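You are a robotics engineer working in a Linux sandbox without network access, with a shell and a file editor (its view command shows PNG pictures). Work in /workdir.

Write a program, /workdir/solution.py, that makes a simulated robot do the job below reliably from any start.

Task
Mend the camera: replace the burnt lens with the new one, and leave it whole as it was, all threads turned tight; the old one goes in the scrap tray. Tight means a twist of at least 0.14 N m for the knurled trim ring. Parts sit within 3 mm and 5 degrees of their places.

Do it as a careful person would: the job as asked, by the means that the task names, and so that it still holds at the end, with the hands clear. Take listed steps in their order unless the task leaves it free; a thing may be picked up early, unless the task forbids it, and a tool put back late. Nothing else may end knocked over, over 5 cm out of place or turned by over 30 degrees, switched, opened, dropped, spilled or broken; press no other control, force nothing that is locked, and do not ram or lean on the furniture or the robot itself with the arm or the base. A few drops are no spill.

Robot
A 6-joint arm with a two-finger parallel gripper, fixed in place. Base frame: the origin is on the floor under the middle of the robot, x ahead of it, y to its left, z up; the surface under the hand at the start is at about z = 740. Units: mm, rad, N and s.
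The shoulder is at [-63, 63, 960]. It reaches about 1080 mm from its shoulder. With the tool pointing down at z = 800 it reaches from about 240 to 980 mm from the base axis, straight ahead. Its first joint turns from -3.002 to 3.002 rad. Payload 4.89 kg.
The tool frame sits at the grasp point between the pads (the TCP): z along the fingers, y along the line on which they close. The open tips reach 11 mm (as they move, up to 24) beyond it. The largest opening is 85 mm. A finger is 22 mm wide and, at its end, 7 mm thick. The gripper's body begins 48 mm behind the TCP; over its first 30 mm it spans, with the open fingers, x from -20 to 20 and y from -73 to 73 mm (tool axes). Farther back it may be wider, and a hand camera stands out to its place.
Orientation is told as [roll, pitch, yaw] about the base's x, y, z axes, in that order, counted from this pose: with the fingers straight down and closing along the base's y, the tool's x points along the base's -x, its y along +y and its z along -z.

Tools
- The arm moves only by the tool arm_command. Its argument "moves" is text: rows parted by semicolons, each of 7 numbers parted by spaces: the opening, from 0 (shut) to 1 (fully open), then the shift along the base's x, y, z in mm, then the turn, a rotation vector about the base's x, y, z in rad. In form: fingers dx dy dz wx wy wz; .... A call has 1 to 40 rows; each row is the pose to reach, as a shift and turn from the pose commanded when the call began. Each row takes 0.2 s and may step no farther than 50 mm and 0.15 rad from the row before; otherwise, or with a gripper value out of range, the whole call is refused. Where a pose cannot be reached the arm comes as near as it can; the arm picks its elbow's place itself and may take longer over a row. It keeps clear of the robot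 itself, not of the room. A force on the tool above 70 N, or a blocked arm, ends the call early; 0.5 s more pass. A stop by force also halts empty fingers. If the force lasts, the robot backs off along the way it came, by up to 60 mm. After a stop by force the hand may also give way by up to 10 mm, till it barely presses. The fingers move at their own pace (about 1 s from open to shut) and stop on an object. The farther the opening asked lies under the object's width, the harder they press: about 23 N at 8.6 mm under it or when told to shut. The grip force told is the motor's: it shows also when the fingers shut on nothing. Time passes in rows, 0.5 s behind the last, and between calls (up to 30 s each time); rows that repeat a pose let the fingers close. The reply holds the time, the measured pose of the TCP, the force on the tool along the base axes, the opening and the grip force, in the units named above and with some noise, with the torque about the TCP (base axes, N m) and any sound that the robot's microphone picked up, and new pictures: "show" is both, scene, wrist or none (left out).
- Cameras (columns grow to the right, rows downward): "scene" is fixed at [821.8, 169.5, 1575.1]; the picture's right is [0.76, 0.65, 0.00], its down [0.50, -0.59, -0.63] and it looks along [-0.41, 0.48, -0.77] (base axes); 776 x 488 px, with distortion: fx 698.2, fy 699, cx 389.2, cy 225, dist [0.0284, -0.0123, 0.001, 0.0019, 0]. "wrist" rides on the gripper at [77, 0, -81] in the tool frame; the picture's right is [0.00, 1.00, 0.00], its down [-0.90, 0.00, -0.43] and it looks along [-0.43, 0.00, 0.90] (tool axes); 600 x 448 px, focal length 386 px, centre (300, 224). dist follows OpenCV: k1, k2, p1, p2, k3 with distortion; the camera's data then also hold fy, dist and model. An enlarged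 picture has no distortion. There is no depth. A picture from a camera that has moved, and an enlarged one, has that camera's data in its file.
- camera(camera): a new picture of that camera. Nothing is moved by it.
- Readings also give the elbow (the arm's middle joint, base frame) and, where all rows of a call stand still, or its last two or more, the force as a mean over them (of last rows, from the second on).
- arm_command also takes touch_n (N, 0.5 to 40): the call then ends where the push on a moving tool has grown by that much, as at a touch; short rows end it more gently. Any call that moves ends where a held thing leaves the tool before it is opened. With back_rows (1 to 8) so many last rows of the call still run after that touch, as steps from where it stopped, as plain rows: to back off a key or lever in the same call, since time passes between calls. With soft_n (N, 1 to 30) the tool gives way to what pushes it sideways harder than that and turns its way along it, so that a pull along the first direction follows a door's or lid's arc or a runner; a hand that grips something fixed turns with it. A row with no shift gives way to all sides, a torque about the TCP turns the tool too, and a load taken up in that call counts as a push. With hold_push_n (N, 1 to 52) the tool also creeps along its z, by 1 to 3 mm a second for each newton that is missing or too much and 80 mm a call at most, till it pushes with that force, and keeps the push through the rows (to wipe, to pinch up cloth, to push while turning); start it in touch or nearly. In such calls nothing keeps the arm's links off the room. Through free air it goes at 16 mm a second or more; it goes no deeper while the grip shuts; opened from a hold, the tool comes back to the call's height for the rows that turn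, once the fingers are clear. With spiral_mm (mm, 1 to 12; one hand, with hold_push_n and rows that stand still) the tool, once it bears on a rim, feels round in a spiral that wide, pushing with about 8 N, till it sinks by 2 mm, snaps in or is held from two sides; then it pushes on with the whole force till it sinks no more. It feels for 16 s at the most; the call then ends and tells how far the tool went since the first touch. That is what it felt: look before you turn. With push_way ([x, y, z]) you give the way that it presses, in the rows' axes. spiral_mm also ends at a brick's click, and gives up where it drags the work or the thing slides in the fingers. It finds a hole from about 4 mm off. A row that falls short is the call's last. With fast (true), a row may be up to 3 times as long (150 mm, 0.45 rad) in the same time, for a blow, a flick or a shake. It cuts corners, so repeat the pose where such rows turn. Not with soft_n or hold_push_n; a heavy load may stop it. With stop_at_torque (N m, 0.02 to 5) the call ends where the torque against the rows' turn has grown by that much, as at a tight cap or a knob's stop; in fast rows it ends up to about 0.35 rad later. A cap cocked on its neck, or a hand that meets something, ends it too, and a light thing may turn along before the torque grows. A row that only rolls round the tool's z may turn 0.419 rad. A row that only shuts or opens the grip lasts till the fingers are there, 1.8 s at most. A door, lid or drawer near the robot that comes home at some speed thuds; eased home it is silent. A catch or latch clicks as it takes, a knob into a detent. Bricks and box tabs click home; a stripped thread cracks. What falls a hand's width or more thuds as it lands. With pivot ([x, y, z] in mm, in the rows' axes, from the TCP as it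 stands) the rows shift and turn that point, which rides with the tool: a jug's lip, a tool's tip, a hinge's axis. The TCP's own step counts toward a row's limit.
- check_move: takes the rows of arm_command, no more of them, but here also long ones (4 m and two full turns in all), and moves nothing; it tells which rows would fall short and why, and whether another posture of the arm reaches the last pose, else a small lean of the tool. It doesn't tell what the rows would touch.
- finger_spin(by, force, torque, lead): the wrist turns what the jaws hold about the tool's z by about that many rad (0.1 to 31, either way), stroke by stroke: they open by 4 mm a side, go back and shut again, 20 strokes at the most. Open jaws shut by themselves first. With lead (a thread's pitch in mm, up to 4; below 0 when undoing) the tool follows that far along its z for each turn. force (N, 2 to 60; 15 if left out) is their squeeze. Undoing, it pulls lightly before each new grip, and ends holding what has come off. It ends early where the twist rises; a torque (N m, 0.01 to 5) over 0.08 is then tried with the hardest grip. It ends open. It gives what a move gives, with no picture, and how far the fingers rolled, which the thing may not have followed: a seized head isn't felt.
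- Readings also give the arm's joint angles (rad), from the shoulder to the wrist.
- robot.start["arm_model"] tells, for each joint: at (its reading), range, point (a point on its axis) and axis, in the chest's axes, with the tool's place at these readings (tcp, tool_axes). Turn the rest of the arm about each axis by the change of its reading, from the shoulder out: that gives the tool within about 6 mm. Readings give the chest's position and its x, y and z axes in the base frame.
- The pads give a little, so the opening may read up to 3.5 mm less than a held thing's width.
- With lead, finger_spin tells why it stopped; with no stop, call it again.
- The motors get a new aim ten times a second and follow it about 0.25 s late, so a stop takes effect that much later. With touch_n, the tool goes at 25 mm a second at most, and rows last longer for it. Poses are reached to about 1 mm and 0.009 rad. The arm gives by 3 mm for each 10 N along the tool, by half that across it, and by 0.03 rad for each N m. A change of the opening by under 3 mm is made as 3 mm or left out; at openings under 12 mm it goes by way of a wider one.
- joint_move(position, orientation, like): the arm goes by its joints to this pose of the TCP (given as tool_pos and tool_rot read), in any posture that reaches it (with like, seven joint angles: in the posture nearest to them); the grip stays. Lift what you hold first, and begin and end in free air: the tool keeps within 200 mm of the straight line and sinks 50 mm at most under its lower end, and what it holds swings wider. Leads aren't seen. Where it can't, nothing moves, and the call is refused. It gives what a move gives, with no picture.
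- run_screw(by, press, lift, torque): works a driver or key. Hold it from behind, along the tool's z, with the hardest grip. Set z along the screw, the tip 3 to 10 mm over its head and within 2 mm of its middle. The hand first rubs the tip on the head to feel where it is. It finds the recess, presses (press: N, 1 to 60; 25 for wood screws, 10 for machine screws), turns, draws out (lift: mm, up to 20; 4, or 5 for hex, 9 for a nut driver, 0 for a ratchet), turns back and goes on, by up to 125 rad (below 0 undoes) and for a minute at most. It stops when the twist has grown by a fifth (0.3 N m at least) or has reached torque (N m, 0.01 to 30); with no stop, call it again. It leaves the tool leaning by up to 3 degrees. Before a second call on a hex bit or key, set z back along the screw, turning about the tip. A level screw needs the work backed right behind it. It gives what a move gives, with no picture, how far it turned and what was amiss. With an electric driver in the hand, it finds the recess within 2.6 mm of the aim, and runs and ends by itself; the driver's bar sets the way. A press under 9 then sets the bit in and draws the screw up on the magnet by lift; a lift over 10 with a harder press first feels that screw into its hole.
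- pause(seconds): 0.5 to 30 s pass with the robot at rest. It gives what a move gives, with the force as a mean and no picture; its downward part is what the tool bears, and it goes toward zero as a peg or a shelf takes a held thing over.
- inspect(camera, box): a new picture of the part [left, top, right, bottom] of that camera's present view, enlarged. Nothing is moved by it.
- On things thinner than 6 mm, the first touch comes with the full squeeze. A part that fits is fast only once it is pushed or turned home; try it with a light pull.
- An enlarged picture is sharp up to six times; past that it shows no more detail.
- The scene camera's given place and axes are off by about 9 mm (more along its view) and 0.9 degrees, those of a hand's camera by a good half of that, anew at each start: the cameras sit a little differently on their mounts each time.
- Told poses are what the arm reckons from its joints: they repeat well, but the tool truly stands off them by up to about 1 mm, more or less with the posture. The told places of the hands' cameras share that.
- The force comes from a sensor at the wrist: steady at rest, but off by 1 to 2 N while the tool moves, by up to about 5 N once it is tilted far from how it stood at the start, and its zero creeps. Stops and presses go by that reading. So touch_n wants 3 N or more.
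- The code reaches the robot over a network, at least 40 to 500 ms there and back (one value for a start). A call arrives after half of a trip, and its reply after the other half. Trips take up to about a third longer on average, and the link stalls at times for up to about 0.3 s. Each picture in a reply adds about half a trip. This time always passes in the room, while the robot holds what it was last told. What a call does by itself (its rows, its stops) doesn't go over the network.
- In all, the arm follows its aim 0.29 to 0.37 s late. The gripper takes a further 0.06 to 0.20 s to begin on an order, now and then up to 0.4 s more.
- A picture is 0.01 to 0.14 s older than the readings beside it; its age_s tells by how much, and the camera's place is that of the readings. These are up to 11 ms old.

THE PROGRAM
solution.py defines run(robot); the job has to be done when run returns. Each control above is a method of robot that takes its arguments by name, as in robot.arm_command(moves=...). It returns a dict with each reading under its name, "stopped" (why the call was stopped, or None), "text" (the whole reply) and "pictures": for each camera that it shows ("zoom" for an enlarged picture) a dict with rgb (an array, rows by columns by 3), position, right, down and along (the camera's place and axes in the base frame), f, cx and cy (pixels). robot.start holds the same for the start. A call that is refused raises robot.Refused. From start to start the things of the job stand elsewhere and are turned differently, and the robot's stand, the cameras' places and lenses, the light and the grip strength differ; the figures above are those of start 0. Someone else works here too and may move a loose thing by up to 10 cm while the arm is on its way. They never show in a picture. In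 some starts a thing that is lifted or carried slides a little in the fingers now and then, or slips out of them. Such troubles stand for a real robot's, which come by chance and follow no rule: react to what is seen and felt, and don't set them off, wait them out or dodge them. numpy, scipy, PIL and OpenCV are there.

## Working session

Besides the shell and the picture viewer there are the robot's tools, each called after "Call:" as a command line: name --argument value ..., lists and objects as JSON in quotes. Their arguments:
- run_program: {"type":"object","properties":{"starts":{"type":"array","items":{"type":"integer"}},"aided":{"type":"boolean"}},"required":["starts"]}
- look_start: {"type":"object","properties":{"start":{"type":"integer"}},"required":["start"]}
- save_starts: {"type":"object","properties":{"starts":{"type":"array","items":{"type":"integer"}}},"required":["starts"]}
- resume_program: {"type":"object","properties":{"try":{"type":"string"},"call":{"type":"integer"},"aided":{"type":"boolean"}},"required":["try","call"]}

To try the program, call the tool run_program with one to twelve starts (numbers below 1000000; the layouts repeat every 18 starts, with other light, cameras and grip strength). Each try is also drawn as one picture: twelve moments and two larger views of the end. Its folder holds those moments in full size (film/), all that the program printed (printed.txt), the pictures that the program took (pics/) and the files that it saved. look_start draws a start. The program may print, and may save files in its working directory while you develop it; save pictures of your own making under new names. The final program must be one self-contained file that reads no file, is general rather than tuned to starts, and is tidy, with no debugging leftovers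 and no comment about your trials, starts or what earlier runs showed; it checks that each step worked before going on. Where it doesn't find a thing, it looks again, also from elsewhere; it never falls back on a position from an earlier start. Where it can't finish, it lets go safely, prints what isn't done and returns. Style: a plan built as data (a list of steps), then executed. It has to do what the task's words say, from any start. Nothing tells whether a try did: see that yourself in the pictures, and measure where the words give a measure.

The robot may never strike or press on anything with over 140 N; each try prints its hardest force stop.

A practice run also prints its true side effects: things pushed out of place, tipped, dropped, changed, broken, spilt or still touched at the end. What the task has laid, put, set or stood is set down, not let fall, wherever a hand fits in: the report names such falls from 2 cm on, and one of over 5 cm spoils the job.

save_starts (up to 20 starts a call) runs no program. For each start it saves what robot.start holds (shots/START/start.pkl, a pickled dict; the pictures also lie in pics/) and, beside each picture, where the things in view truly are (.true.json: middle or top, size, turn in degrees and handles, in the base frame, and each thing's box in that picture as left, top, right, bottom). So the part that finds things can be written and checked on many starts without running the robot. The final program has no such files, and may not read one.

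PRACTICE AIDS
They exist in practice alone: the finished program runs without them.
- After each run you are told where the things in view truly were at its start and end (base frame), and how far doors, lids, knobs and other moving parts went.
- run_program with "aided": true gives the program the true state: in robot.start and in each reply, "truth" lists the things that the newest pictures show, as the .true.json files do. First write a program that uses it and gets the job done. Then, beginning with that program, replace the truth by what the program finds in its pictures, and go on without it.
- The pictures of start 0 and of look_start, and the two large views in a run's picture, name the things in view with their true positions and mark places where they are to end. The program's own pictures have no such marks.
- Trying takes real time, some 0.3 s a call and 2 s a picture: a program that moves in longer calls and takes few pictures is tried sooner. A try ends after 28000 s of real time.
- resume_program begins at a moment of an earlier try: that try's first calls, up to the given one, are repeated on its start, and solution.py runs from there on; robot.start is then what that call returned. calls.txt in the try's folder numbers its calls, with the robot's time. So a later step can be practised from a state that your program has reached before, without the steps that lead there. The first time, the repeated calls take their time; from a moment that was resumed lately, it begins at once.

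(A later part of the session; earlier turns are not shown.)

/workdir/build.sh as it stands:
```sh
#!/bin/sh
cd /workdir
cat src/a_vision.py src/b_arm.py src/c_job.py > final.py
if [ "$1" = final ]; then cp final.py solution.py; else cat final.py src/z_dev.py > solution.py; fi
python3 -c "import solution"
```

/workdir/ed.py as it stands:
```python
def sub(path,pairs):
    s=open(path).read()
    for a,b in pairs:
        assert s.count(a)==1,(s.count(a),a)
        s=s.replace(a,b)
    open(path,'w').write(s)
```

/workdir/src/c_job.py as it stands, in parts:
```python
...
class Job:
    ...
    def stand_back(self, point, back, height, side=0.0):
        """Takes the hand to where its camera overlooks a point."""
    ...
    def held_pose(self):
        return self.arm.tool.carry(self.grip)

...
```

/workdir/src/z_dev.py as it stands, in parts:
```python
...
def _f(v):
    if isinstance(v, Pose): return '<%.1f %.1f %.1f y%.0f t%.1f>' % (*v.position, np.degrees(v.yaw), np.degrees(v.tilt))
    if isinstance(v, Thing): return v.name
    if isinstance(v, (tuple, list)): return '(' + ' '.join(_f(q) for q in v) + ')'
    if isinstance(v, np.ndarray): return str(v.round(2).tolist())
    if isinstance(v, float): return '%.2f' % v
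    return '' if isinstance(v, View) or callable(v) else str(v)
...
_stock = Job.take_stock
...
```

```bash
cd /workdir && sed -n 400,800p src/c_job.py
```

```text
    def spot(self, thing, view, centre, radius, tilt=0.0):
        """Looks for a thing in a wide view and makes sure of it in a close-up."""
        centre, pace = at_height(centre, self.bench_height), max(2.5, thing.radius / 12)
        guesses = sweep(view, thing.outline, thing.rests(tilt), centre, radius, pace, count=3)
        poses = (self.examine(thing, guess) for score, guess in guesses if score > 0.25)
        return next((pose for pose in poses if pose), None)

    def sightings_of(self, thing):
        """Tries one place after the other: on the camera, round the thing's last place, everywhere."""
        centre = (thing.pose or self.base).position
        if isinstance(thing, Part) and thing.pose and apart(centre, self.base.position) < 50:
            self.stand_back(self.base.position, 10, 110)
            yield self.check_mounted(thing)
            yield self.examine(thing, self.base.shifted((thing.seat + 4) * UP), 16)
        for tilts in ((0,), thing.falls):
            for back, side in ((0, 0), (90, 0), (30, -80)):
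                self.stand_back(centre, back, 170, side)
                yield from (self.spot(thing, self.look_round(), centre, 150, tilt) for tilt in tilts)
        for view in self.overlook():
            yield from (self.spot(thing, view, self.base.position, 400, tilt) for tilt in (0, *thing.falls))

    def search(self, thing):
        if not self.held:
            self.arm.set_fingers(FULL_OPENING)
        pose = next((pose for pose in self.sightings_of(thing) if pose), None)
        if not pose:
            raise Trouble(f"the {thing.name} is not to be seen")
        thing.pose = pose

    def confirm(self, thing, pose):
        """Notes where a thing was seen, or searches for it if it was not."""
        if pose:
            thing.pose = pose
        else:
            self.search(thing)

    def find_tray(self):
        self.stand_back(self.tray.pose.position, 30, 130)
        self.confirm(self.tray, self.examine(self.tray, self.tray.pose, 15))

    def in_camera(self, part):
        """Whether a part was last seen standing on the camera's axis."""
        return part is not self.held and apart(part.pose.position, self.base.position) < 3 and part.pose.tilt < 0.07

    def seated(self, part):
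        rise = part.pose.position[2] - self.bench_height - part.seat
        square = part is not self.new_lens or abs(wrap(part.pose.yaw - self.base.yaw, part.period)) < 0.08
        return self.in_camera(part) and square and -2 < rise < 2 + part.thread

    def hover_over(self, part):
        """Brings the open hand over a part, wherever it now is, and gives the tool's pose for the grip."""
        for _ in range(6):
            self.arm.set_fingers(part.opening)
            last = part.pose
            if last.tilt > 0.7:
                raise Trouble(f"the {part.name} has fallen over")
            if self.in_camera(part):
                tool = tool_pose(last.position + part.grip_height * UP, self.upright())
                self.travel(tool.position, self.upright())
                pose = self.check_mounted(part)
            else:
                tool = self.best_hand(part, last)
                over = tool.position - (part.height + 32 - part.grip_height) * tool.axis
                self.travel(over, self.aim_of(tool), over[2])
                self.arm.go(over, pace=5, touch=8)
                pose = self.examine(part, last)
            self.confirm(part, pose)
            if pose and np.linalg.norm(pose.position - last.position) < 4 and pose.axis @ last.axis > 0.99:
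                return tool.shifted(pose.position - last.position)
        raise Trouble(f"the {part.name} does not stay in one place")

    def check_mounted(self, part):
        """The pose of a part that should sit in its place, from a close-up; None if it is not there."""
        expected = Pose.upright(self.base.position + part.seat * UP, part.pose.yaw)
        view = self.camera.close_up(part.middle(expected), part.radius + 12)
        poses = [expected.shifted(height * UP).spun(yaw) for height in (0, 3, 7, 12, 17) for yaw in part.yaws]
        guesses = [pose for _, pose in match(view, part.mounted_outline, poses, grid(3, 0.75), 0.5, 4, 0)]
        askew, better = best_fit([view], part.mounted_outline, [expected, *guesses], LOOSE)
        places = [expected.position, (expected.position + at_height(askew.position, expected.position[2])) / 2]
        level = [Pose.upright(place, pose.yaw) for place in places for pose in (expected, askew)]
        pose, quality = best_fit([view], part.mounted_outline, level, LEVEL)
        if better > quality + 0.1 or (part is self.trim and better > quality - 0.05):
            pose, quality = askew, better
            if part is self.dome:
                pose = Pose.upright(part.middle(askew) - part.height / 2 * UP)
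        return pose.spun_like(expected, part.period) if quality > 0.47 else None

    # ------------------------------------------------------------ handling

    def held_pose(self):
        return self.arm.tool.carry(self.grip)

    def reach_round(self, part):
        """Puts the open fingers round a part."""
        tool = self.hover_over(part)
        part.home = part.home or part.pose
        self.arm.settle(tool.apply(tool.local(self.arm.position) * UP), 1.0)
        touched = self.arm.lower(tool.position, pace=2.5, touch=6, leg=15, back=-tool.axis)
        if touched and np.linalg.norm(self.arm.position - tool.position) > 3:
            raise Trouble(f"the fingers have met something on their way round the {part.name}")
        self.arm.settle(tool.position, 0.5)

    def take_hold(self, part):
        self.arm.set_fingers(part.closing)
        if abs(self.arm.gap - part.width) > 3.5 or not self.arm.holds():
            self.arm.set_fingers(part.opening)
            raise Trouble(f"the fingers have missed the {part.name}")
        self.arm.gripping = True
        self.held, self.grip = part, self.arm.tool.relative(part.pose)
        self.grip.position[1] -= part.middle(self.grip)[1]

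    def pick_up(self, part):
        if self.held is not part:
            if self.held:
                self.lay_aside(self.held)
            self.reach_round(part)
            self.take_hold(part)
        foot = self.held_pose().position
        clear = self.bench_height + (part.entry + 4 if apart(foot, self.base.position) < 30 else 15)
        if foot[2] < clear:
            if self.arm.move(self.arm.position + (clear - foot[2]) * UP, pace=3, touch=40):
                raise Trouble(f"the {part.name} does not come free")
        self.measure_grip()

    def measure_grip(self):
        """Sees how the held part sits in the fingers, where it may have slid or swung.  Gives the view."""
        part, tool, last = self.held, self.arm.tool, self.held_pose()
        outline = part.outline
        if part is self.dome:
            outline = partial(outline, squeeze=max(0.0, 1 - self.arm.gap / 46.9) * self.grip.turn[1])
        view = self.camera.close_up(part.middle(last), part.radius + 18)
        x, y, z = tool.turn.T
        still = np.zeros(3)
        slight = np.array([[*0.3 * x, *still], [*0.7 * y, *still], [*still, *0.1 * last.axis]])
        slid = np.vstack([slight, [[*3 * x, *still], [*3 * z, *still], [*still, *0.1 * y], [*still, *0.01 * x]]])
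        spun = [last.spun(spin) for spin in (part.yaws if part is self.trim else [0])]
        swung = [pose.nudged(np.array([*still, *swing * y]))
                 for swing in np.radians(np.arange(-40, 41, 5)) for pose in spun]
        guesses = match(view, outline, swung, grid(15, 1.2) @ np.array([x, z, y]), 0.8, count=4, spacing=0)
        pose, quality = best_fit([view], outline, spun, slight)
        other, better = best_fit([view], outline, [pose] + [guess for _, guess in guesses], slid)
        if better > quality + 0.12:
            pose, quality = other, better
        if quality > 0.7 * part.sure:
            self.grip = tool.relative(pose.spun_like(last, part.period))
        return view

    def hand_for(self, target, most=0.4):
        """The pose of the tool that brings the held part to an upright pose, leaning by `most` rad at most."""
        hanging = FINGERS_DOWN @ self.grip.turn
        lean = leaning(hanging[:, 2], most if hanging[2, 2] < np.cos(0.025) else 0).T
        yaw = target.yaw - Pose(UP, leaning(hanging[:, 2]).T @ hanging).yaw
        turn = Pose.upright(UP, yaw).turn @ lean @ FINGERS_DOWN
        return Pose(target.position - turn @ self.grip.position, turn)

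    def turn_needed(self, target):
        """How far from its usual yaw the hand has to turn to bring the held part to a pose."""
        return self.aim_of(self.hand_for(target))[2] - self.home_yaw

    def release(self):
        part = self.held
        part.pose, self.held = self.held_pose(), None
        self.arm.set_fingers(part.opening)
        self.arm.go(self.arm.position - (part.height + 32 - part.grip_height) * self.arm.tool.axis, pace=8)

    def set_down(self, spot):
        """Stands the held part on a level surface and sees that it has stayed there."""
        part, target = self.held, Pose.upright(spot)
        self.measure_grip()
        turn = self.aim_of(self.best_hand(part, target))[2] - self.home_yaw
        tool = self.hand_for(target.spun(turn - self.turn_needed(target)))
        lowest = np.vstack([part.corners(tool.carry(self.grip)), fingertips(tool, self.arm.gap)])[:, 2].min()
        down = tool.position + (spot[2] - lowest) * UP
        self.arm.go(at_height(down, self.arm.position[2]), self.aim_of(tool))
        touched = self.arm.lower(down + 4 * UP, pace=3, touch=5) or self.arm.lower(down - 6 * UP, pace=0.8, touch=3.5)
        if not touched or self.arm.position[2] > down[2] + 10:
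            self.arm.go(self.arm.position + 25 * UP)
            self.bench.plain &= apart(self.bench.cells, spot) > 10
            raise Trouble(f"the {part.name} has not come to stand")
        self.release()
        part.pose = Pose.upright(at_height(part.pose.position, spot[2]), part.pose.yaw)
        part.pose = self.examine(part, part.pose) or part.pose

    def sight_dome(self, view):
        """Notes where the dome stands, which has play, as seen through the held trim ring.  Tells if it is there."""
        guesses = [self.base.shifted(self.dome.seat * UP + shift) for shift in grid(1.2, 1.2)]
        pose, quality = best_fit([view], self.dome.mounted_outline, guesses, LEVEL)
        there = quality > 0.47 and apart(pose.position, self.base.position) < 3
        if there:
            self.dome.pose = Pose.upright(pose.position)
        return there

    def tool_for(self, foot):
        """Where the TCP has to be for the held part's underside to be at a point."""
        return foot - self.arm.tool.turn @ self.grip.position

    def line_up(self, seat, offset, tolerance):
        """Brings the held part level and just over what it goes on.  Tells whether it got there untouched."""
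        part = self.held
        centre = (part.guide.pose if part.guide else self.base).position
        mouth = Pose(at_height(centre + offset, self.bench_height + part.entry + 3), seat.turn)
        tool = self.hand_for(mouth)
        if np.abs(self.aim_of(tool) - self.arm.aim).max() > 0.01:
            self.arm.go(at_height(tool.position, self.arm.position[2]), self.aim_of(tool))
        over = self.tool_for(mouth.position)
        if self.arm.position[2] > over[2] + 1.5:
            self.arm.settle(over, 0.8)
            if self.arm.lower(over, pace=3, touch=5, leg=20):
                return False
        self.arm.settle(over, tolerance)
        return True

    def sink_to(self, height):
        """Lowers the held part straight down to a height over the bench.  Tells whether it got there untouched."""
        goal = self.tool_for(self.base.position + height * UP)
        return not self.arm.move(at_height(self.arm.position, goal[2]), pace=1, touch=3.5)

    def insert(self, seat):
        """Feels the held part into its place, trying a little to each side if it does not go in."""
        part, ahead = self.held, heading(self.arm.aim[2])
        offsets = [forth * ahead + side * np.cross(UP, ahead) for forth, side in SEARCH_PATTERN]
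        self.measure_grip()
        self.line_up(seat, offsets[0], 1.0)
        for trial, offset in enumerate(offsets):
            view = self.measure_grip()
            guide_there = part is not self.trim or self.sight_dome(view)
            if self.line_up(seat, offset, 0.35) and self.sink_to(max(part.entry - 8, part.seat + 2)):
                if part.guide:
                    self.arm.settle(self.tool_for(seat.position + offset), 0.35)
                self.sink_to(part.seat - 1.5)
            height = self.held_pose().position[2] - self.bench_height
            if height < part.seat + part.thread + min(part.guided, 1.3 + trial / 2):
                return
            self.arm.go(self.arm.position + max(3, part.entry + 3 - height) * UP, pace=3)
            if not guide_there:
                break
        self.lay_aside(part)
        raise Trouble(f"the {part.name} does not go in")

    # ------------------------------------------------------------ the steps

    def unscrew(self, part):
        if not self.in_camera(part):
            return
        self.reach_round(part)
        for _ in range(3):
            stop = self.arm.spin(by=-25, force=30, lead=-THREAD_PITCH)
            part.pose = part.pose.spun(-self.arm.reply.get("fingers rolled", 0.0))
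            if "come off" in stop:
                part.pose = Pose.upright(self.arm.position - (part.grip_height + 1) * UP, part.pose.yaw)
                self.take_hold(part)
                return
        self.arm.set_fingers(part.opening)
        raise Trouble(f"the {part.name} has not come off its thread")

    def lay_aside(self, part):
        self.pick_up(part)
        self.set_down(self.free_spot(part.radius))

    def in_tray(self, part):
        x, y, z = self.tray.pose.local(part.middle(part.pose))
        return part is not self.held and abs(x) < 52 and abs(y) < 47 and z < 22

    def scrap(self, part):
        if not self.in_tray(part):
            self.pick_up(part)
            self.find_tray()
            self.travel(self.tray.pose.position, self.upright())
            self.set_down(at_height(self.tray.pose.position, self.bench_height + TRAY_FLOOR))
        self.check_scrap(part)

    def check_scrap(self, part):
        self.arm.set_fingers(FULL_OPENING)
        self.find_tray()
        self.confirm(part, self.examine(part, part.pose))
        if not self.in_tray(part):
            raise Trouble(f"the {part.name} is not in the tray")

    def check_seat(self, part):
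        """Looks whether a part that was left in its place is still there."""
        if self.seated(part):
            self.travel(self.base.position, self.upright())
            self.confirm(part, self.check_mounted(part))

    def install(self, part):
        """Puts a part in its place, turned as it was, once all that goes under it is in place."""
        if self.seated(part):
            return
        if part.guide and not self.held and apart(part.pose.position, self.base.position) > 50:
            self.check_seat(part.guide)
            self.install(part.guide)
        self.pick_up(part)
        seat = Pose.upright(self.base.position + part.seat * UP, part.home.yaw)
        if abs(self.turn_needed(seat)) > 1.1:
            seat = seat.spun_like(seat.spun(-self.turn_needed(seat)), part.period)
        tool = self.hand_for(seat)
        self.travel(tool.position, self.aim_of(tool))
        self.insert(seat)
        self.release()
        self.confirm(part, self.check_mounted(part))
        if not self.seated(part):
            raise Trouble(f"the {part.name} does not sit right")

    def tighten(self, part):
        self.install(part)
        self.reach_round(part)
        for _ in range(3):
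            stop = self.arm.spin(by=20, force=20, lead=THREAD_PITCH, torque=TIGHTENING_TORQUE)
            if stop:
                break
        self.arm.set_fingers(FULL_OPENING)
        self.arm.go(self.arm.position + 45 * UP, pace=8)
        self.arm.go(aim=self.upright())
        self.confirm(part, self.check_mounted(part))
        if "torque asked for" not in stop or not self.seated(part) or (part.pose.position - part.home.position)[2] > 1.2:
            self.unscrew(part)
            raise Trouble(f"the {part.name} has not gone tight on its seat")

    def withdraw(self):
        self.stand_back(self.base.position, 150, 190)

    # ------------------------------------------------------------ when things go wrong

    def take_stock(self):
        """Finds out whether the part is still in the fingers."""
        self.arm.gripping = False
        self.arm.move()
        if self.held and not self.arm.holds():
            pose = self.held_pose()
            self.held.pose = Pose.upright(at_height(pose.position, self.bench_height), pose.yaw)
            lost, self.held = self.held, None
            self.arm.go(self.arm.position + 15 * UP)
            self.arm.set_fingers(FULL_OPENING)
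            self.search(lost)
        self.arm.gripping = self.held is not None

    def attempt(self, action, *arguments):
        for trial in range(6):
            try:
                if trial:
                    self.take_stock()
                action(self, *arguments)
                return True
            except (Trouble, self.robot.Refused, ValueError, IndexError) as trouble:
                print("Trouble:", trouble)
        return False

    def let_go(self):
        """Lowers the held part until it rests on whatever is under it, and opens the fingers."""
        if self.held:
            self.arm.lower(at_height(self.arm.position, self.bench_height + 15), pace=2, touch=4)
            self.release()

    def give_up(self):
        if self.held and not self.attempt(Job.lay_aside, self.held):
            self.attempt(Job.let_go)
        self.attempt(Job.withdraw)


def plan(job):
    return [
        ("find the camera", Job.find_camera),
        ("calibrate the wrist camera", Job.calibrate_camera),
        ("find the tray, the new lens and free room", Job.survey),
        ("feel the height of the bench", Job.feel_bench),
        ("unscrew the trim ring", Job.unscrew, job.trim),
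        ("lay the trim ring aside", Job.lay_aside, job.trim),
        ("lay the dome aside", Job.lay_aside, job.dome),
        ("lay the lamp ring aside", Job.lay_aside, job.lamp),
        ("put the burnt lens in the scrap tray", Job.scrap, job.old_lens),
        ("measure the empty socket", Job.measure_socket),
        ("put the new lens in", Job.install, job.new_lens),
        ("put the lamp ring back", Job.install, job.lamp),
        ("put the dome back", Job.install, job.dome),
        ("put the trim ring back", Job.install, job.trim),
        ("turn the trim ring tight", Job.tighten, job.trim),
        ("see that the burnt lens is still in the tray", Job.scrap, job.old_lens),
        ("take the hand away", Job.withdraw),
    ]


def run(robot):
    job = Job(robot)
    steps = plan(job)
    for index, (description, *step) in enumerate(steps):
        if not job.attempt(*step):
            job.give_up()
            print("Not done:", "; ".join(later[0] for later in steps[index:]))
            return
    print("The camera is mended.")
```

```bash
cd /workdir && cat src/z_dev.py; cat h_drop.py; cat rs.sh; cat dv.py; cat lg.sh; cat rep.py; cat ed.py
```

```text
# ---- practice only
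import pickle, time, traceback
_run = run
import builtins
_LOG = open('log.txt', 'w')
def print(*a, **k):
    builtins.print(*a, file=_LOG, flush=True)
    if str(a[0]).startswith(('Trouble', 'Not done', 'The camera', 'Traceback', '!')): builtins.print(*a)
_NAMES = {"trim ring": "knurled trim ring", "dome": "clear dome", "scrap tray": "wdc scrap"}
_S = dict(truth={}, calls=0, views=[], depth=0, job=None, t=0)
class _Robot:
    def __init__(s, r):
        s.r = r; s.Refused = r.Refused; s.start = RESUME['reply'] if RESUME else r.start; s.seen(r.start)
    def seen(s, r):
        _S['t'] = r.get('time_s', _S['t'])
        for t in r.get('truth') or []:
            o = _S['truth'].get(t['name']); j = _S['job']
            k = 'centre' if 'centre' in t else 'top'
            h = j and j.held and _NAMES.get(j.held.name, j.held.name)
            if o and t['name'] not in (h, 'leaflet', _S.get('lastheld')) and k in t and np.linalg.norm(np.subtract(o[k], t[k])) > 5:
                print('   MOVED', t['name'], o[k], '->', t[k], t.get('yaw'), t.get('tilt'), 'call', _S['calls'])
            _S['truth'][t['name']] = t
        if _S['job'] and r.get('pictures'): _S['lastheld'] = _S['job'].held and _NAMES.get(_S['job'].held.name, _S['job'].held.name)
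    def __getattr__(s, n):
        f = getattr(s.r, n)
        def g(**k):
            _S['calls'] += 1
            r = f(**k); s.seen(r)
            if n == 'finger_spin': print('   spin', k, r['stopped'], r['tool_pos'], r['tool_rot'], r.get('fingers rolled'), r['opening'])
            elif r.get('stopped'): print('   stop@%d' % _S['calls'], r['stopped'].replace('the force on the tool changed by as much as was asked', 'touch').split('; the commanded')[0][:150], r['tool_pos'], r['force'], r['opening'])
            if n != 'check_move':
                for l in r['text'].split('\n'):
                    if 'sound' in l or 'heard' in l or 'out of reach' in l or 'microphone' in l: print('   note@%d' % _S['calls'], l[:140])
            return r
        return g
def _tr(name):
    t = _S['truth'].get(_NAMES.get(name, name))
    return t and ' TRUE %s foot %s yaw %s tilt %s' % ((t.get('centre') or t['top'])[:2], t.get('foot_top_z', [0])[0], t.get('yaw'), t.get('tilt')) or ''
def _f(v):
    if isinstance(v, Pose): return '<%.1f %.1f %.1f y%.0f t%.1f>' % (*v.position, np.degrees(v.yaw), np.degrees(v.tilt))
    if isinstance(v, Thing): return v.name
    if isinstance(v, (tuple, list)): return '(' + ' '.join(_f(q) for q in v) + ')'
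    if isinstance(v, np.ndarray): return str(v.round(2).tolist())
    if isinstance(v, float): return '%.2f' % v
    return '' if isinstance(v, View) or callable(v) else str(v)
def _wrap(name):
    f = getattr(Job, name)
    def g(self, *a, **k):
        _S['q'] = []
        r = f(self, *a, **k)
        th = next((q for q in a if isinstance(q, Thing)), self.held)
        if name == 'measure_grip':
            ax = self.grip.axis
            print('   grip@%d' % _S['calls'], th.name, '[%.2f %.2f %.2f]' % tuple(self.grip.position), 'pitch %.1f roll %.1f' % (np.degrees(np.arctan2(ax[0], -ax[2])), np.degrees(ax[1])), 'q', _S['q'], 'gap', self.arm.gap, _f(self.held_pose()), _tr(th.name))
        elif name == 'free_spot': print('   spot@%d' % _S['calls'], _f(r))
        else: print('   %s@%d' % (name, _S['calls']), th and th.name, _f(r), 'q', _S['q'], _tr(th.name) if th else '')
        return r
    setattr(Job, name, g)
for _n in ('examine', 'check_mounted', 'measure_grip', 'free_spot'): _wrap(_n)
_sd = Job.sight_dome
def _sdw(self, view):
    _S['q'] = []; r = _sd(self, view); print('   dome@%d' % _S['calls'], r, (self.dome.pose.position - self.base.position).round(2), _S['q'], _tr('dome')); return r
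Job.sight_dome = _sdw
_lu = Job.line_up
def _luw(self, seat, offset, tol):
    r = _lu(self, seat, offset, tol); g = self.held.guide; c = (g.pose if g else self.base).position; a = heading(self.arm.aim[2]); d = self.held_pose().position - c
    print('   lined@%d' % _S['calls'], r, 'ahead %.2f side %.2f' % (d @ a, d @ np.cross(UP, a)), 'foot %.1f' % (self.held_pose().position[2] - self.bench_height)); return r
Job.line_up = _luw
_rel = Job.release
def _relw(self):
    print('   release@%d' % _S['calls'], self.held.name, (self.held_pose().position - self.base.position).round(1)); _rel(self)
Job.release = _relw
_bf = best_fit
def best_fit(*a, **k):
    r = _bf(*a, **k); _S.setdefault('q', []).append(round(r[1], 2)); return r
_cal = calibrate
def calibrate(*a, **k):
    r = _cal(*a, **k); print('   cal', r[0].round(3).tolist(), _f(r[1]), np.round(r[2], 2)); return r
_view = WristCamera.view
def _v(self, picture, margin):
    n = _S['calls']; j = _S['job']
    cv2.imwrite('v%03d.png' % n, np.asarray(picture['rgb'])[..., ::-1])
    _S['views'].append(dict(call=n, file='v%03d.png' % n, pic={k: np.array(v).tolist() for k, v in picture.items() if k != 'rgb'}, fix=self.fix.tolist(), tool=self.arm.reply['tool_pos'], rot=self.arm.reply['tool_rot'], gap=self.arm.gap, margin=margin, truth=dict(_S['truth']), held=j.held and j.held.name, base=j.base and [j.base.position.tolist(), j.base.yaw], grip=j.held and [j.grip.position.tolist(), j.grip.turn.tolist()]))
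    return _view(self, picture, margin)
WristCamera.view = _v
_init = Job.__init__
def _i(self, robot): _init(self, robot); _S['job'] = self
Job.__init__ = _i
_plan = plan
def _pk(p): return p and (p.position.tolist(), p.turn.tolist())
def _un(p): return p and Pose(*p)
def _save(j, index):
    b = j.bench
    st = dict(index=index, fix=j.camera.fix.tolist(), base=_pk(j.base), home_yaw=float(j.home_yaw), held=j.held and j.held.name, grip=_pk(j.grip), aim=j.arm.aim.tolist(), opening=j.arm.opening, reply={k: j.arm.reply[k] for k in ('opening', 'tool_pos', 'tool_rot', 'joint angles')},
              things={t.name: (_pk(t.pose), (isinstance(t, Part) or None), _pk(getattr(t, 'home', None))) for t in j.things}, truth=_S['truth'],
              bench=b and (b.cells[140, 140].tolist(), np.packbits(b.seen).tobytes(), np.packbits(b.plain).tobytes(), b.tint.tolist()))
    pickle.dump(st, open('state%03d.pkl' % _S['calls'], 'wb'))
def _load(j, st):
    j.camera.fix = np.array(st['fix']); j.base = _un(st['base']); j.home_yaw = st['home_yaw']; j.grip = _un(st['grip']); j.arm.aim = np.array(st['aim']); j.arm.opening = st['opening']
    for t in j.things:
        p, m, h = st['things'][t.name]; t.pose = _un(p)
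        if m is not None: t.home = _un(h)
        if t.name == st['held']: j.held = t; j.arm.gripping = True
    c, seen, plain, tint = st['bench']; b = j.bench = BenchMap(np.array(c)); b.tint = np.array(tint)
    b.seen, b.plain = (np.unpackbits(np.frombuffer(q, np.uint8))[:b.seen.size].reshape(b.seen.shape) > 0 for q in (seen, plain))
    _S['truth'] = st['truth']
    j.measure_socket_done = True
RESUME = None
def HOOK(job, steps): pass
def plan(job):
    def named(i, d, f):
        def g(*a):
            print('== %s @%d t=%.0f cpu=%.0f' % (d, _S['calls'], _S['t'], time.process_time())); _S['step'] = i; _save(job, i); return f(*a)
        return g
    steps = [(d, named(i, d, f), *a) for i, (d, f, *a) in enumerate(_plan(job))]
    if RESUME:
        _load(job, RESUME); steps = steps[RESUME['index']:]
        steps = HOOK(job, steps) or steps
    return steps
_stock = Job.take_stock
def _ts(self):
    _save(self, _S['step']); print('   stock@%d' % _S['calls'], self.held and self.held.name, self.arm.position, self.arm.gap); _stock(self)
Job.take_stock = _ts
def run(robot):
    try: _run(_Robot(robot))
    except Exception: print(traceback.format_exc())
    finally:
        pickle.dump(_S['views'], open('views.pkl', 'wb'))
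        b = _S['job'].bench
        if b is not None: cv2.imwrite('map.png', np.dstack([b.seen * 80, b.plain * 120, np.clip(b.room() * 3, 0, 255)]).astype(np.uint8))

# ---- drop test
_D = dict(rng=None, todo=None, n=0)
_getattr = _Robot.__getattr__
def _ga(s, n):
    g = _getattr(s, n)
    if n != 'arm_command': return g
    def h(**k):
        j = _S['job']
        if _D['rng'] is None:
            _D['rng'] = rng = np.random.default_rng(abs(hash(tuple(s.start['force']) + tuple(s.start['tool_pos']))) % 2**32)
            _D['todo'] = {int(i): int(rng.integers(0, 3)) for i in rng.choice(DROP_STEPS, DROPS, replace=False)}
        rows = [[float(v) for v in r.split()] for r in k['moves'].split(';')]
        st = _S.get('step')
        if j and j.held and j.arm.gripping and st in _D['todo'] and np.linalg.norm(rows[-1][1:4]) > 12 and rows[-1][3] > -3:
            _D['todo'][st] -= 1
            if _D['todo'][st] < 0 or np.linalg.norm(rows[-1][1:3]) > 100 and _D['rng'].random() < .6:
                del _D['todo'][st]
                i = int(_D['rng'].integers(0, len(rows) - 1)); o = min(1, (j.held.width + 8) / 85)
                new = rows[:i] + [[o] + rows[min(m, i + 2, len(rows) - 1)][1:] for m in range(i, i + 6)]
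                r = g(moves=';'.join(' '.join('%.4f' % v for v in q) for q in new[:40]))
                p = tool_pose(r['tool_pos'], r['tool_rot']).carry(j.grip).position - j.base.position
                r = g(moves=';'.join(['%.4f 0 0 0 0 0 0' % rows[0][0]] * 2))
                print('! DROP', j.held.name, 'at', p.round(0), 'call', _S['calls'])
                r = dict(r); r['stopped'] = 'test drop'
                return r
        return g(**k)
    return h
_Robot.__getattr__ = _ga
_srch = Job.search
def _sw(self, thing):
    c = _S['calls']
    try: _srch(self, thing)
    finally: print('! searched', thing.name, c, '->', _S['calls'], _f(thing.pose), _tr(thing.name))
Job.search = _sw
DROP_STEPS, DROPS = [5, 6, 7, 8, 10, 11, 12, 13], 2
#!/bin/sh
# rs.sh RUN CALL [hookfile]: dev build that resumes from a saved state
cd /workdir; ./build.sh
python3 - "$@" <<'P'
import sys
b=open('runs/%s/state%03d.pkl'%(sys.argv[1],int(sys.argv[2])),'rb').read()
s='\nRESUME = pickle.loads(%r)\n'%b
if len(sys.argv)>3: s+=open(sys.argv[3]).read()
open('solution.py','a').write(s)
P
python3 -c "import solution"
import sys,pickle,glob
sys.path.insert(0,'/workdir')
from final import *
import final as F
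from mont import mont
def load(run):
    run=sorted(glob.glob(f'/workdir/runs/{run}*'),key=len)[0]
    V={e['call']:e for e in pickle.load(open(run+'/views.pkl','rb'))}
    for e in V.values(): e['path']=run+'/'+e['file']
    return V
def tool(e): return tool_pose(e['tool'],e['rot'])
def view(e,fix=None):
    p=dict(e['pic']);p['rgb']=cv2.imread(e['path'])[...,::-1]
    v=View(p,np.array(e['fix']) if fix is None else fix);v.cover_fingers(tool(e),e['gap'],e['margin']);return v
def base(e): return Pose.upright(*e['base'])
def true(e,name):
    t=e['truth'][name]
    return Pose.upright([*t['centre'][:2],t['foot_top_z'][0]] if 'centre' in t else [*t['top'][:2],740],np.radians(t['yaw']))
def draw(v,outline=None,pose=None,reach=1.2,text=''):
    im=np.clip(v.rgb*(130/v.rgb.mean())**.7,0,255).astype(np.uint8)[...,::-1].copy()
    if outline:
        t=Trace(v,outline,pose)
        if len(t.uv):
            t.seek(max(reach,4/t.scale))
            for p,m,w in zip(t.uv,t.misses(pose),t.weight):
                cv2.circle(im,tuple(int(round(q*16)) for q in p),20,(0,255,0) if abs(m)<max(.3,1/t.scale) and w>.5 else (0,0,255),-1,cv2.LINE_AA,4)
    cv2.putText(im,str(text),(5,18),0,.55,(0,255,255),1)
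    return im
def fmt(v): return '<%.2f %.2f %.2f y%.1f t%.1f>' % (*v.position, np.degrees(v.yaw), np.degrees(v.tilt))
#!/bin/sh
for r in "$@"; do d=/workdir/runs/$r; [ -d $d ] || d=$(ls -d /workdir/runs/$r* | head -1); echo "#### $d"; f=$d/log.txt; [ -f $f ] || f=$d/printed.txt; sed 's/stopped in row [0-9]*: touch/touch/' $f | cut -c1-190; done
import sys,re,glob,os
for d in sorted(glob.glob('/workdir/runs/%s_*'%sys.argv[1]),key=lambda s:int(s.split('start')[1])):
    out=[];hits=0;step='';ng=0
    for l in open(d+'/log.txt'):
        l=l.rstrip()
        if l.startswith('=='): step=l; ng=0
        if re.search('Trouble|Not done|Traceback|note@',l) or ('MOVED' in l and not re.search(r'MOVED knurled trim ring .* 78\d.0\]',l)): out.append(l.strip()[:170])
        if 'stop@' in l and 'touch' not in l: out.append(l.strip()[:200])
        m=re.match(r'\s+grip@(\d+) (.*?) \[(.*?)\] pitch (\S+) roll (\S+) q (\[.*?\])',l)
        if m:
            ng+=1
            p=[float(x) for x in m[3].split()]; nom={'trim ring':21.4,'dome':28.2,'lamp ring':24,'burnt lens':33,'new lens':33}[m[2]]
            if abs(p[0])>1.8 or abs(p[2]-nom)>2 or abs(float(m[4]))>2: out.append('SLID '+l.strip().split(' gap')[0])
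            if ng==3: out.append('retry in '+step)
        if 'None q' in l: hits+=1
    print('##',os.path.basename(d),step[:40],'misses',hits)
    for o in out[:14]: print('    ',o)
def sub(path,pairs):
    s=open(path).read()
    for a,b in pairs:
        assert s.count(a)==1,(s.count(a),a)
        s=s.replace(a,b)
    open(path,'w').write(s)
```

```bash
cd /workdir && ls runs/034_start43 | grep -v '^v[0-9]' | head -40; cat runs/034_start43/printed.txt | tail -20; grep -n -B3 -A12 "left the tool" runs/034_start43/log.txt | cut -c1-220; grep -n -B3 -A22 "left the tool" runs/034_start53/log.txt | cut -c1-220; grep -l "left the tool" runs/*/log.txt runs/*/printed.txt; du -sh runs; df -h . | tail -1
```

```text
calls.txt
film
film.png
log.txt
map.png
pics
printed.txt
solution.py
state001.pkl
state006.pkl
state018.pkl
state033.pkl
state040.pkl
state050.pkl
state063.pkl
state085.pkl
state106.pkl
state121.pkl
state136.pkl
state164.pkl
state175.pkl
state185.pkl
state194.pkl
state213.pkl
state239.pkl
state255.pkl
state267.pkl
state355.pkl
state395.pkl
state408.pkl
state414.pkl
views.pkl
Trouble: the part has slipped out of the fingers
! searched burnt lens 124 -> 136 <431.5 696.8 739.4 y17 t0.0>  TRUE [433.0, 696.0] foot 740.0 yaw 107.0 tilt 0
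! DROP new lens at [-10.  94.  15.] call 185
Trouble: the part has slipped out of the fingers
! searched new lens 188 -> 194 <498.8 754.6 739.3 y80 t0.0>  TRUE [500.0, 753.0] foot 740.0 yaw 170.0 tilt 0
! DROP dome at [-24. -27.  59.] call 255
Trouble: the part has slipped out of the fingers
! searched dome 258 -> 267 <446.5 595.1 744.4 y-0 t3.7>  TRUE [446.0, 592.0] foot 738.0 yaw -5.0 tilt 9
The camera is mended.
37-== put the burnt lens in the scrap tray @106 t=245 cpu=18
38-   check_mounted@110 burnt lens <509.0 660.8 765.3 y-0 t0.0> q [0.75, 0.73]  TRUE [510.0, 660.0] foot 766.0 yaw 0.0 tilt 0
39-   grip@118 burnt lens [0.38 0.24 33.37] pitch 0.0 roll 0.1 q [0.81, 0.81] gap 14.0 <508.9 660.7 775.2 y0 t0.0>  TRUE [510.0, 660.0] foot 776.0 yaw 0.0 tilt 0
40:   stop@121 stopped in row 7: the held thing left the tool [388.7, 677.4, 851.7] [0.0, -0.2, -0.3] 0.0
41-Trouble: the part has slipped out of the fingers
42-   stock@121 burnt lens [388.7 677.4 851.7] 0.0
43-   examine@129 burnt lens None q [0.86]  TRUE [433.0, 696.0] foot 740.0 yaw 107.0 tilt 0
44-   examine@130 burnt lens None q [0.35, 0.38]  TRUE [433.0, 696.0] foot 740.0 yaw 107.0 tilt 0
45-   examine@131 burnt lens None q [0.29, 0.49]  TRUE [433.0, 696.0] foot 740.0 yaw 107.0 tilt 0
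46-   examine@135 burnt lens None q [0.85]  TRUE [433.0, 696.0] foot 740.0 yaw 107.0 tilt 0
47-   examine@136 burnt lens <431.5 696.8 739.4 y17 t0.0> q [0.87]  TRUE [433.0, 696.0] foot 740.0 yaw 107.0 tilt 0
48-! searched burnt lens 124 -> 136 <431.5 696.8 739.4 y17 t0.0>  TRUE [433.0, 696.0] foot 740.0 yaw 107.0 tilt 0
49-== put the burnt lens in the scrap tray @136 t=284 cpu=24
50-   examine@140 burnt lens <431.7 696.2 739.3 y17 t0.0> q [0.86]  TRUE [433.0, 696.0] foot 740.0 yaw 107.0 tilt 0
51-   grip@146 burnt lens [-0.23 -0.27 31.89] pitch 0.3 roll 0.1 q [0.67, 0.81] gap 14.0 <431.7 696.2 755.4 y17 t0.3>  TRUE [433.0, 695.0] foot 755.0 yaw 107.0 tilt 0
52-   examine@150 scrap tray <338.2 712.4 739.5 y-0 t0.0> q [0.62]  TRUE [340.0, 710.0] foot 0 yaw 0.0 tilt None
37-== put the burnt lens in the scrap tray @111 t=242 cpu=17
38-   check_mounted@115 burnt lens <509.8 661.1 766.1 y-1 t0.0> q [0.72, 0.7]  TRUE [510.0, 660.0] foot 766.0 yaw 0.0 tilt 0
39-   grip@123 burnt lens [0.71 -0.32 32.73] pitch -0.0 roll 0.1 q [0.83, 0.83] gap 13.9 <510.0 660.6 776.2 y-1 t0.0>  TRUE [510.0, 660.0] foot 776.0 yaw 0.0 tilt 0
40:   stop@126 stopped in row 7: the held thing left the tool [389.1, 678.0, 852.6] [-0.3, -0.3, -0.5] 0.0
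41-Trouble: the part has slipped out of the fingers
42-   stock@126 burnt lens [389.1 678.  852.6] 0.0
43-   examine@134 burnt lens None q [0.92]  TRUE [441.0, 662.0] foot 739.0 yaw 71.0 tilt 106
44-   examine@135 burnt lens None q [0.24, 0.46]  TRUE [441.0, 662.0] foot 739.0 yaw 71.0 tilt 106
45-   examine@136 burnt lens None q [0.32, 0.38]  TRUE [441.0, 662.0] foot 739.0 yaw 71.0 tilt 106
46-   examine@140 burnt lens None q [0.88]  TRUE [441.0, 662.0] foot 739.0 yaw 71.0 tilt 106
47-   examine@141 burnt lens None q [0.44, 0.49]  TRUE [441.0, 662.0] foot 739.0 yaw 71.0 tilt 106
48-   examine@142 burnt lens None q [0.34, 0.41]  TRUE [441.0, 662.0] foot 739.0 yaw 71.0 tilt 106
49-   examine@146 burnt lens None q [0.91]  TRUE [441.0, 662.0] foot 739.0 yaw 71.0 tilt 106
50-   examine@147 burnt lens None q [0.41, 0.53]  TRUE [441.0, 662.0] foot 739.0 yaw 71.0 tilt 106
51-   examine@148 burnt lens None q [0.35, 0.46]  TRUE [441.0, 662.0] foot 739.0 yaw 71.0 tilt 106
52-   examine@152 burnt lens <511.8 660.4 763.6 y31 t106.4> q [0.6]  TRUE [441.0, 662.0] foot 739.0 yaw 71.0 tilt 106
53-! searched burnt lens 129 -> 152 <511.8 660.4 763.6 y31 t106.4>  TRUE [441.0, 662.0] foot 739.0 yaw 71.0 tilt 106
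54-== put the burnt lens in the scrap tray @152 t=292 cpu=37
55-Trouble: the burnt lens has fallen over
56-   stock@153 None [388.6 677.4 910.8] 30.4
57-== put the burnt lens in the scrap tray @154 t=302 cpu=37
58-Trouble: the burnt lens has fallen over
59-   stock@155 None [388.6 677.3 910.8] 30.4
60-== put the burnt lens in the scrap tray @156 t=304 cpu=37
61-Trouble: the burnt lens has fallen over
62-   stock@157 None [388.6 677.3 910.8] 30.4
runs/034_start43/log.txt
runs/034_start52/log.txt
runs/034_start53/log.txt
runs/034_start52/printed.txt
3.2G	runs
/dev/vda        252G  4.6G   77G   6% /
```

```bash
cd /workdir && head -5 runs/034_start52/calls.txt | cut -c1-300; grep -n -A30 "DROP dome" runs/034_start52/log.txt | cut -c1-200 | head -70
```

```text
1 0.1 s camera
2 0.3 s camera
3 7.7 s check_move
4 10.2 s arm_command
5 10.4 s camera
24:! DROP dome at [-0.  0. 45.] call 73
25-Trouble: the part has slipped out of the fingers
26-   stock@73 dome [660.2 659.9 813.2] 43.9
27-== lay the dome aside @74 t=189 cpu=18
28-   grip@76 dome [4.69 0.24 29.33] pitch 28.9 roll 0.7 q [0.09, 0.45] gap 44.5 <656.5 656.9 783.9 y0 t28.8>  TRUE [659.0, 660.0] foot 772.0 yaw -9.0 tilt 0
29-   spot@80 [528.1, 542.8, 739.32]
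30-   grip@81 dome [4.39 0.58 36.23] pitch -4.0 roll -0.1 q [0.43, 0.7] gap 44.5 <524.2 539.9 803.8 y0 t4.1>  TRUE [527.0, 543.0] foot 799.0 yaw -9.0 tilt 0
31-   stop@83 stopped in row 22: touch [529.9, 544.0, 781.5] [-0.2, 0.3, 2.0] 43.5
32-Trouble: the part has slipped out of the fingers
33-   stock@83 dome [529.9 544.  781.5] 43.5
34-   stop@84 stopped in row 2: the held thing left the tool [529.9, 543.9, 781.3] [-0.3, 0.3, 1.2] 44.5
35-Trouble: stopped in row 2: the held thing left the tool; the commanded pose is now the measured one
36-   stock@84 dome [529.9 543.9 781.3] 44.5
37-== lay the dome aside @85 t=204 cpu=18
38-   grip@87 dome [5.81 0.51 35.87] pitch -7.5 roll -0.0 q [0.4, 0.67] gap 44.5 <527.1 542.0 754.4 y0 t3.6>  TRUE [530.0, 545.0] foot 749.0 yaw -9.0 tilt 0
39-Trouble: the part has slipped out of the fingers
40-   stock@89 dome [529.4 543.9 813.3] 43.9
41-   examine@97 dome None q [0.15, 0.17]  TRUE [503.0, 533.0] foot 740.0 yaw -11.0 tilt 0
42-   examine@98 dome <502.9 532.8 739.3 y0 t0.0> q [0.79]  TRUE [503.0, 533.0] foot 740.0 yaw -11.0 tilt 0
43-! searched dome 92 -> 98 <502.9 532.8 739.3 y0 t0.0>  TRUE [503.0, 533.0] foot 740.0 yaw -11.0 tilt 0
44-== lay the dome aside @98 t=215 cpu=19
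45-   examine@102 dome <502.7 532.9 739.2 y0 t0.0> q [0.73]  TRUE [503.0, 533.0] foot 740.0 yaw -11.0 tilt 0
46-   grip@108 dome [0.29 0.39 28.15] pitch 0.0 roll 0.0 q [0.65, 0.76] gap 45.2 <502.4 533.0 753.8 y0 t0.0>  TRUE [503.0, 534.0] foot 755.0 yaw -11.0 tilt 0
47-   spot@112 [528.1, 542.8, 739.32]
48-   grip@113 dome [0.18 0.26 28.15] pitch 0.0 roll 0.0 q [0.68, 0.71] gap 45.2 <527.8 543.2 774.4 y0 t0.0>  TRUE [528.0, 544.0] foot 775.0 yaw -11.0 tilt 0
49-   stop@116 stopped in row 9: touch [528.8, 542.4, 767.3] [0.0, -0.4, 0.7] 45.2
50-   release@116 dome [-131.6 -117.3   -0.2]
51-   examine@119 dome <528.7 543.0 739.3 y0 t0.0> q [0.75]  TRUE [529.0, 543.0] foot 740.0 yaw -11.0 tilt 0
52-== lay the lamp ring aside @119 t=246 cpu=20
53-   check_mounted@123 lamp ring <659.6 660.1 771.5 y14 t0.0> q [0.66, 0.65]  TRUE [660.0, 661.0] foot 772.0 yaw -1.0 tilt 0
54-   grip@128 lamp ring [0.12 0.36 24.14] pitch 0.0 roll -0.0 q [0.74, 0.76] gap 36.7 <659.3 660.4 793.3 y15 t0.0>  TRUE [659.0, 661.0] foot 794.0 yaw 0.0 tilt 0
```

```bash
cd /workdir && python3 - <<'P'
from ed import sub
sub('src/c_job.py',[("self.stand_back(self.tray.pose.position, 30, 130)","self.stand_back(self.tray.pose.position, 30, 80 if self.held else 130)")])
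sub('src/z_dev.py',[("'gap', self.arm.gap, _f(self.held_pose())","'gap', self.arm.gap, 'gf', self.arm.reply.get('grip_force'), _f(self.held_pose())"),
("self.arm.position, self.arm.gap); _stock(self)","self.arm.position, self.arm.gap, self.arm.reply.get('grip_force')); _stock(self)")])
P
./build.sh
```

```text
(no output)
```

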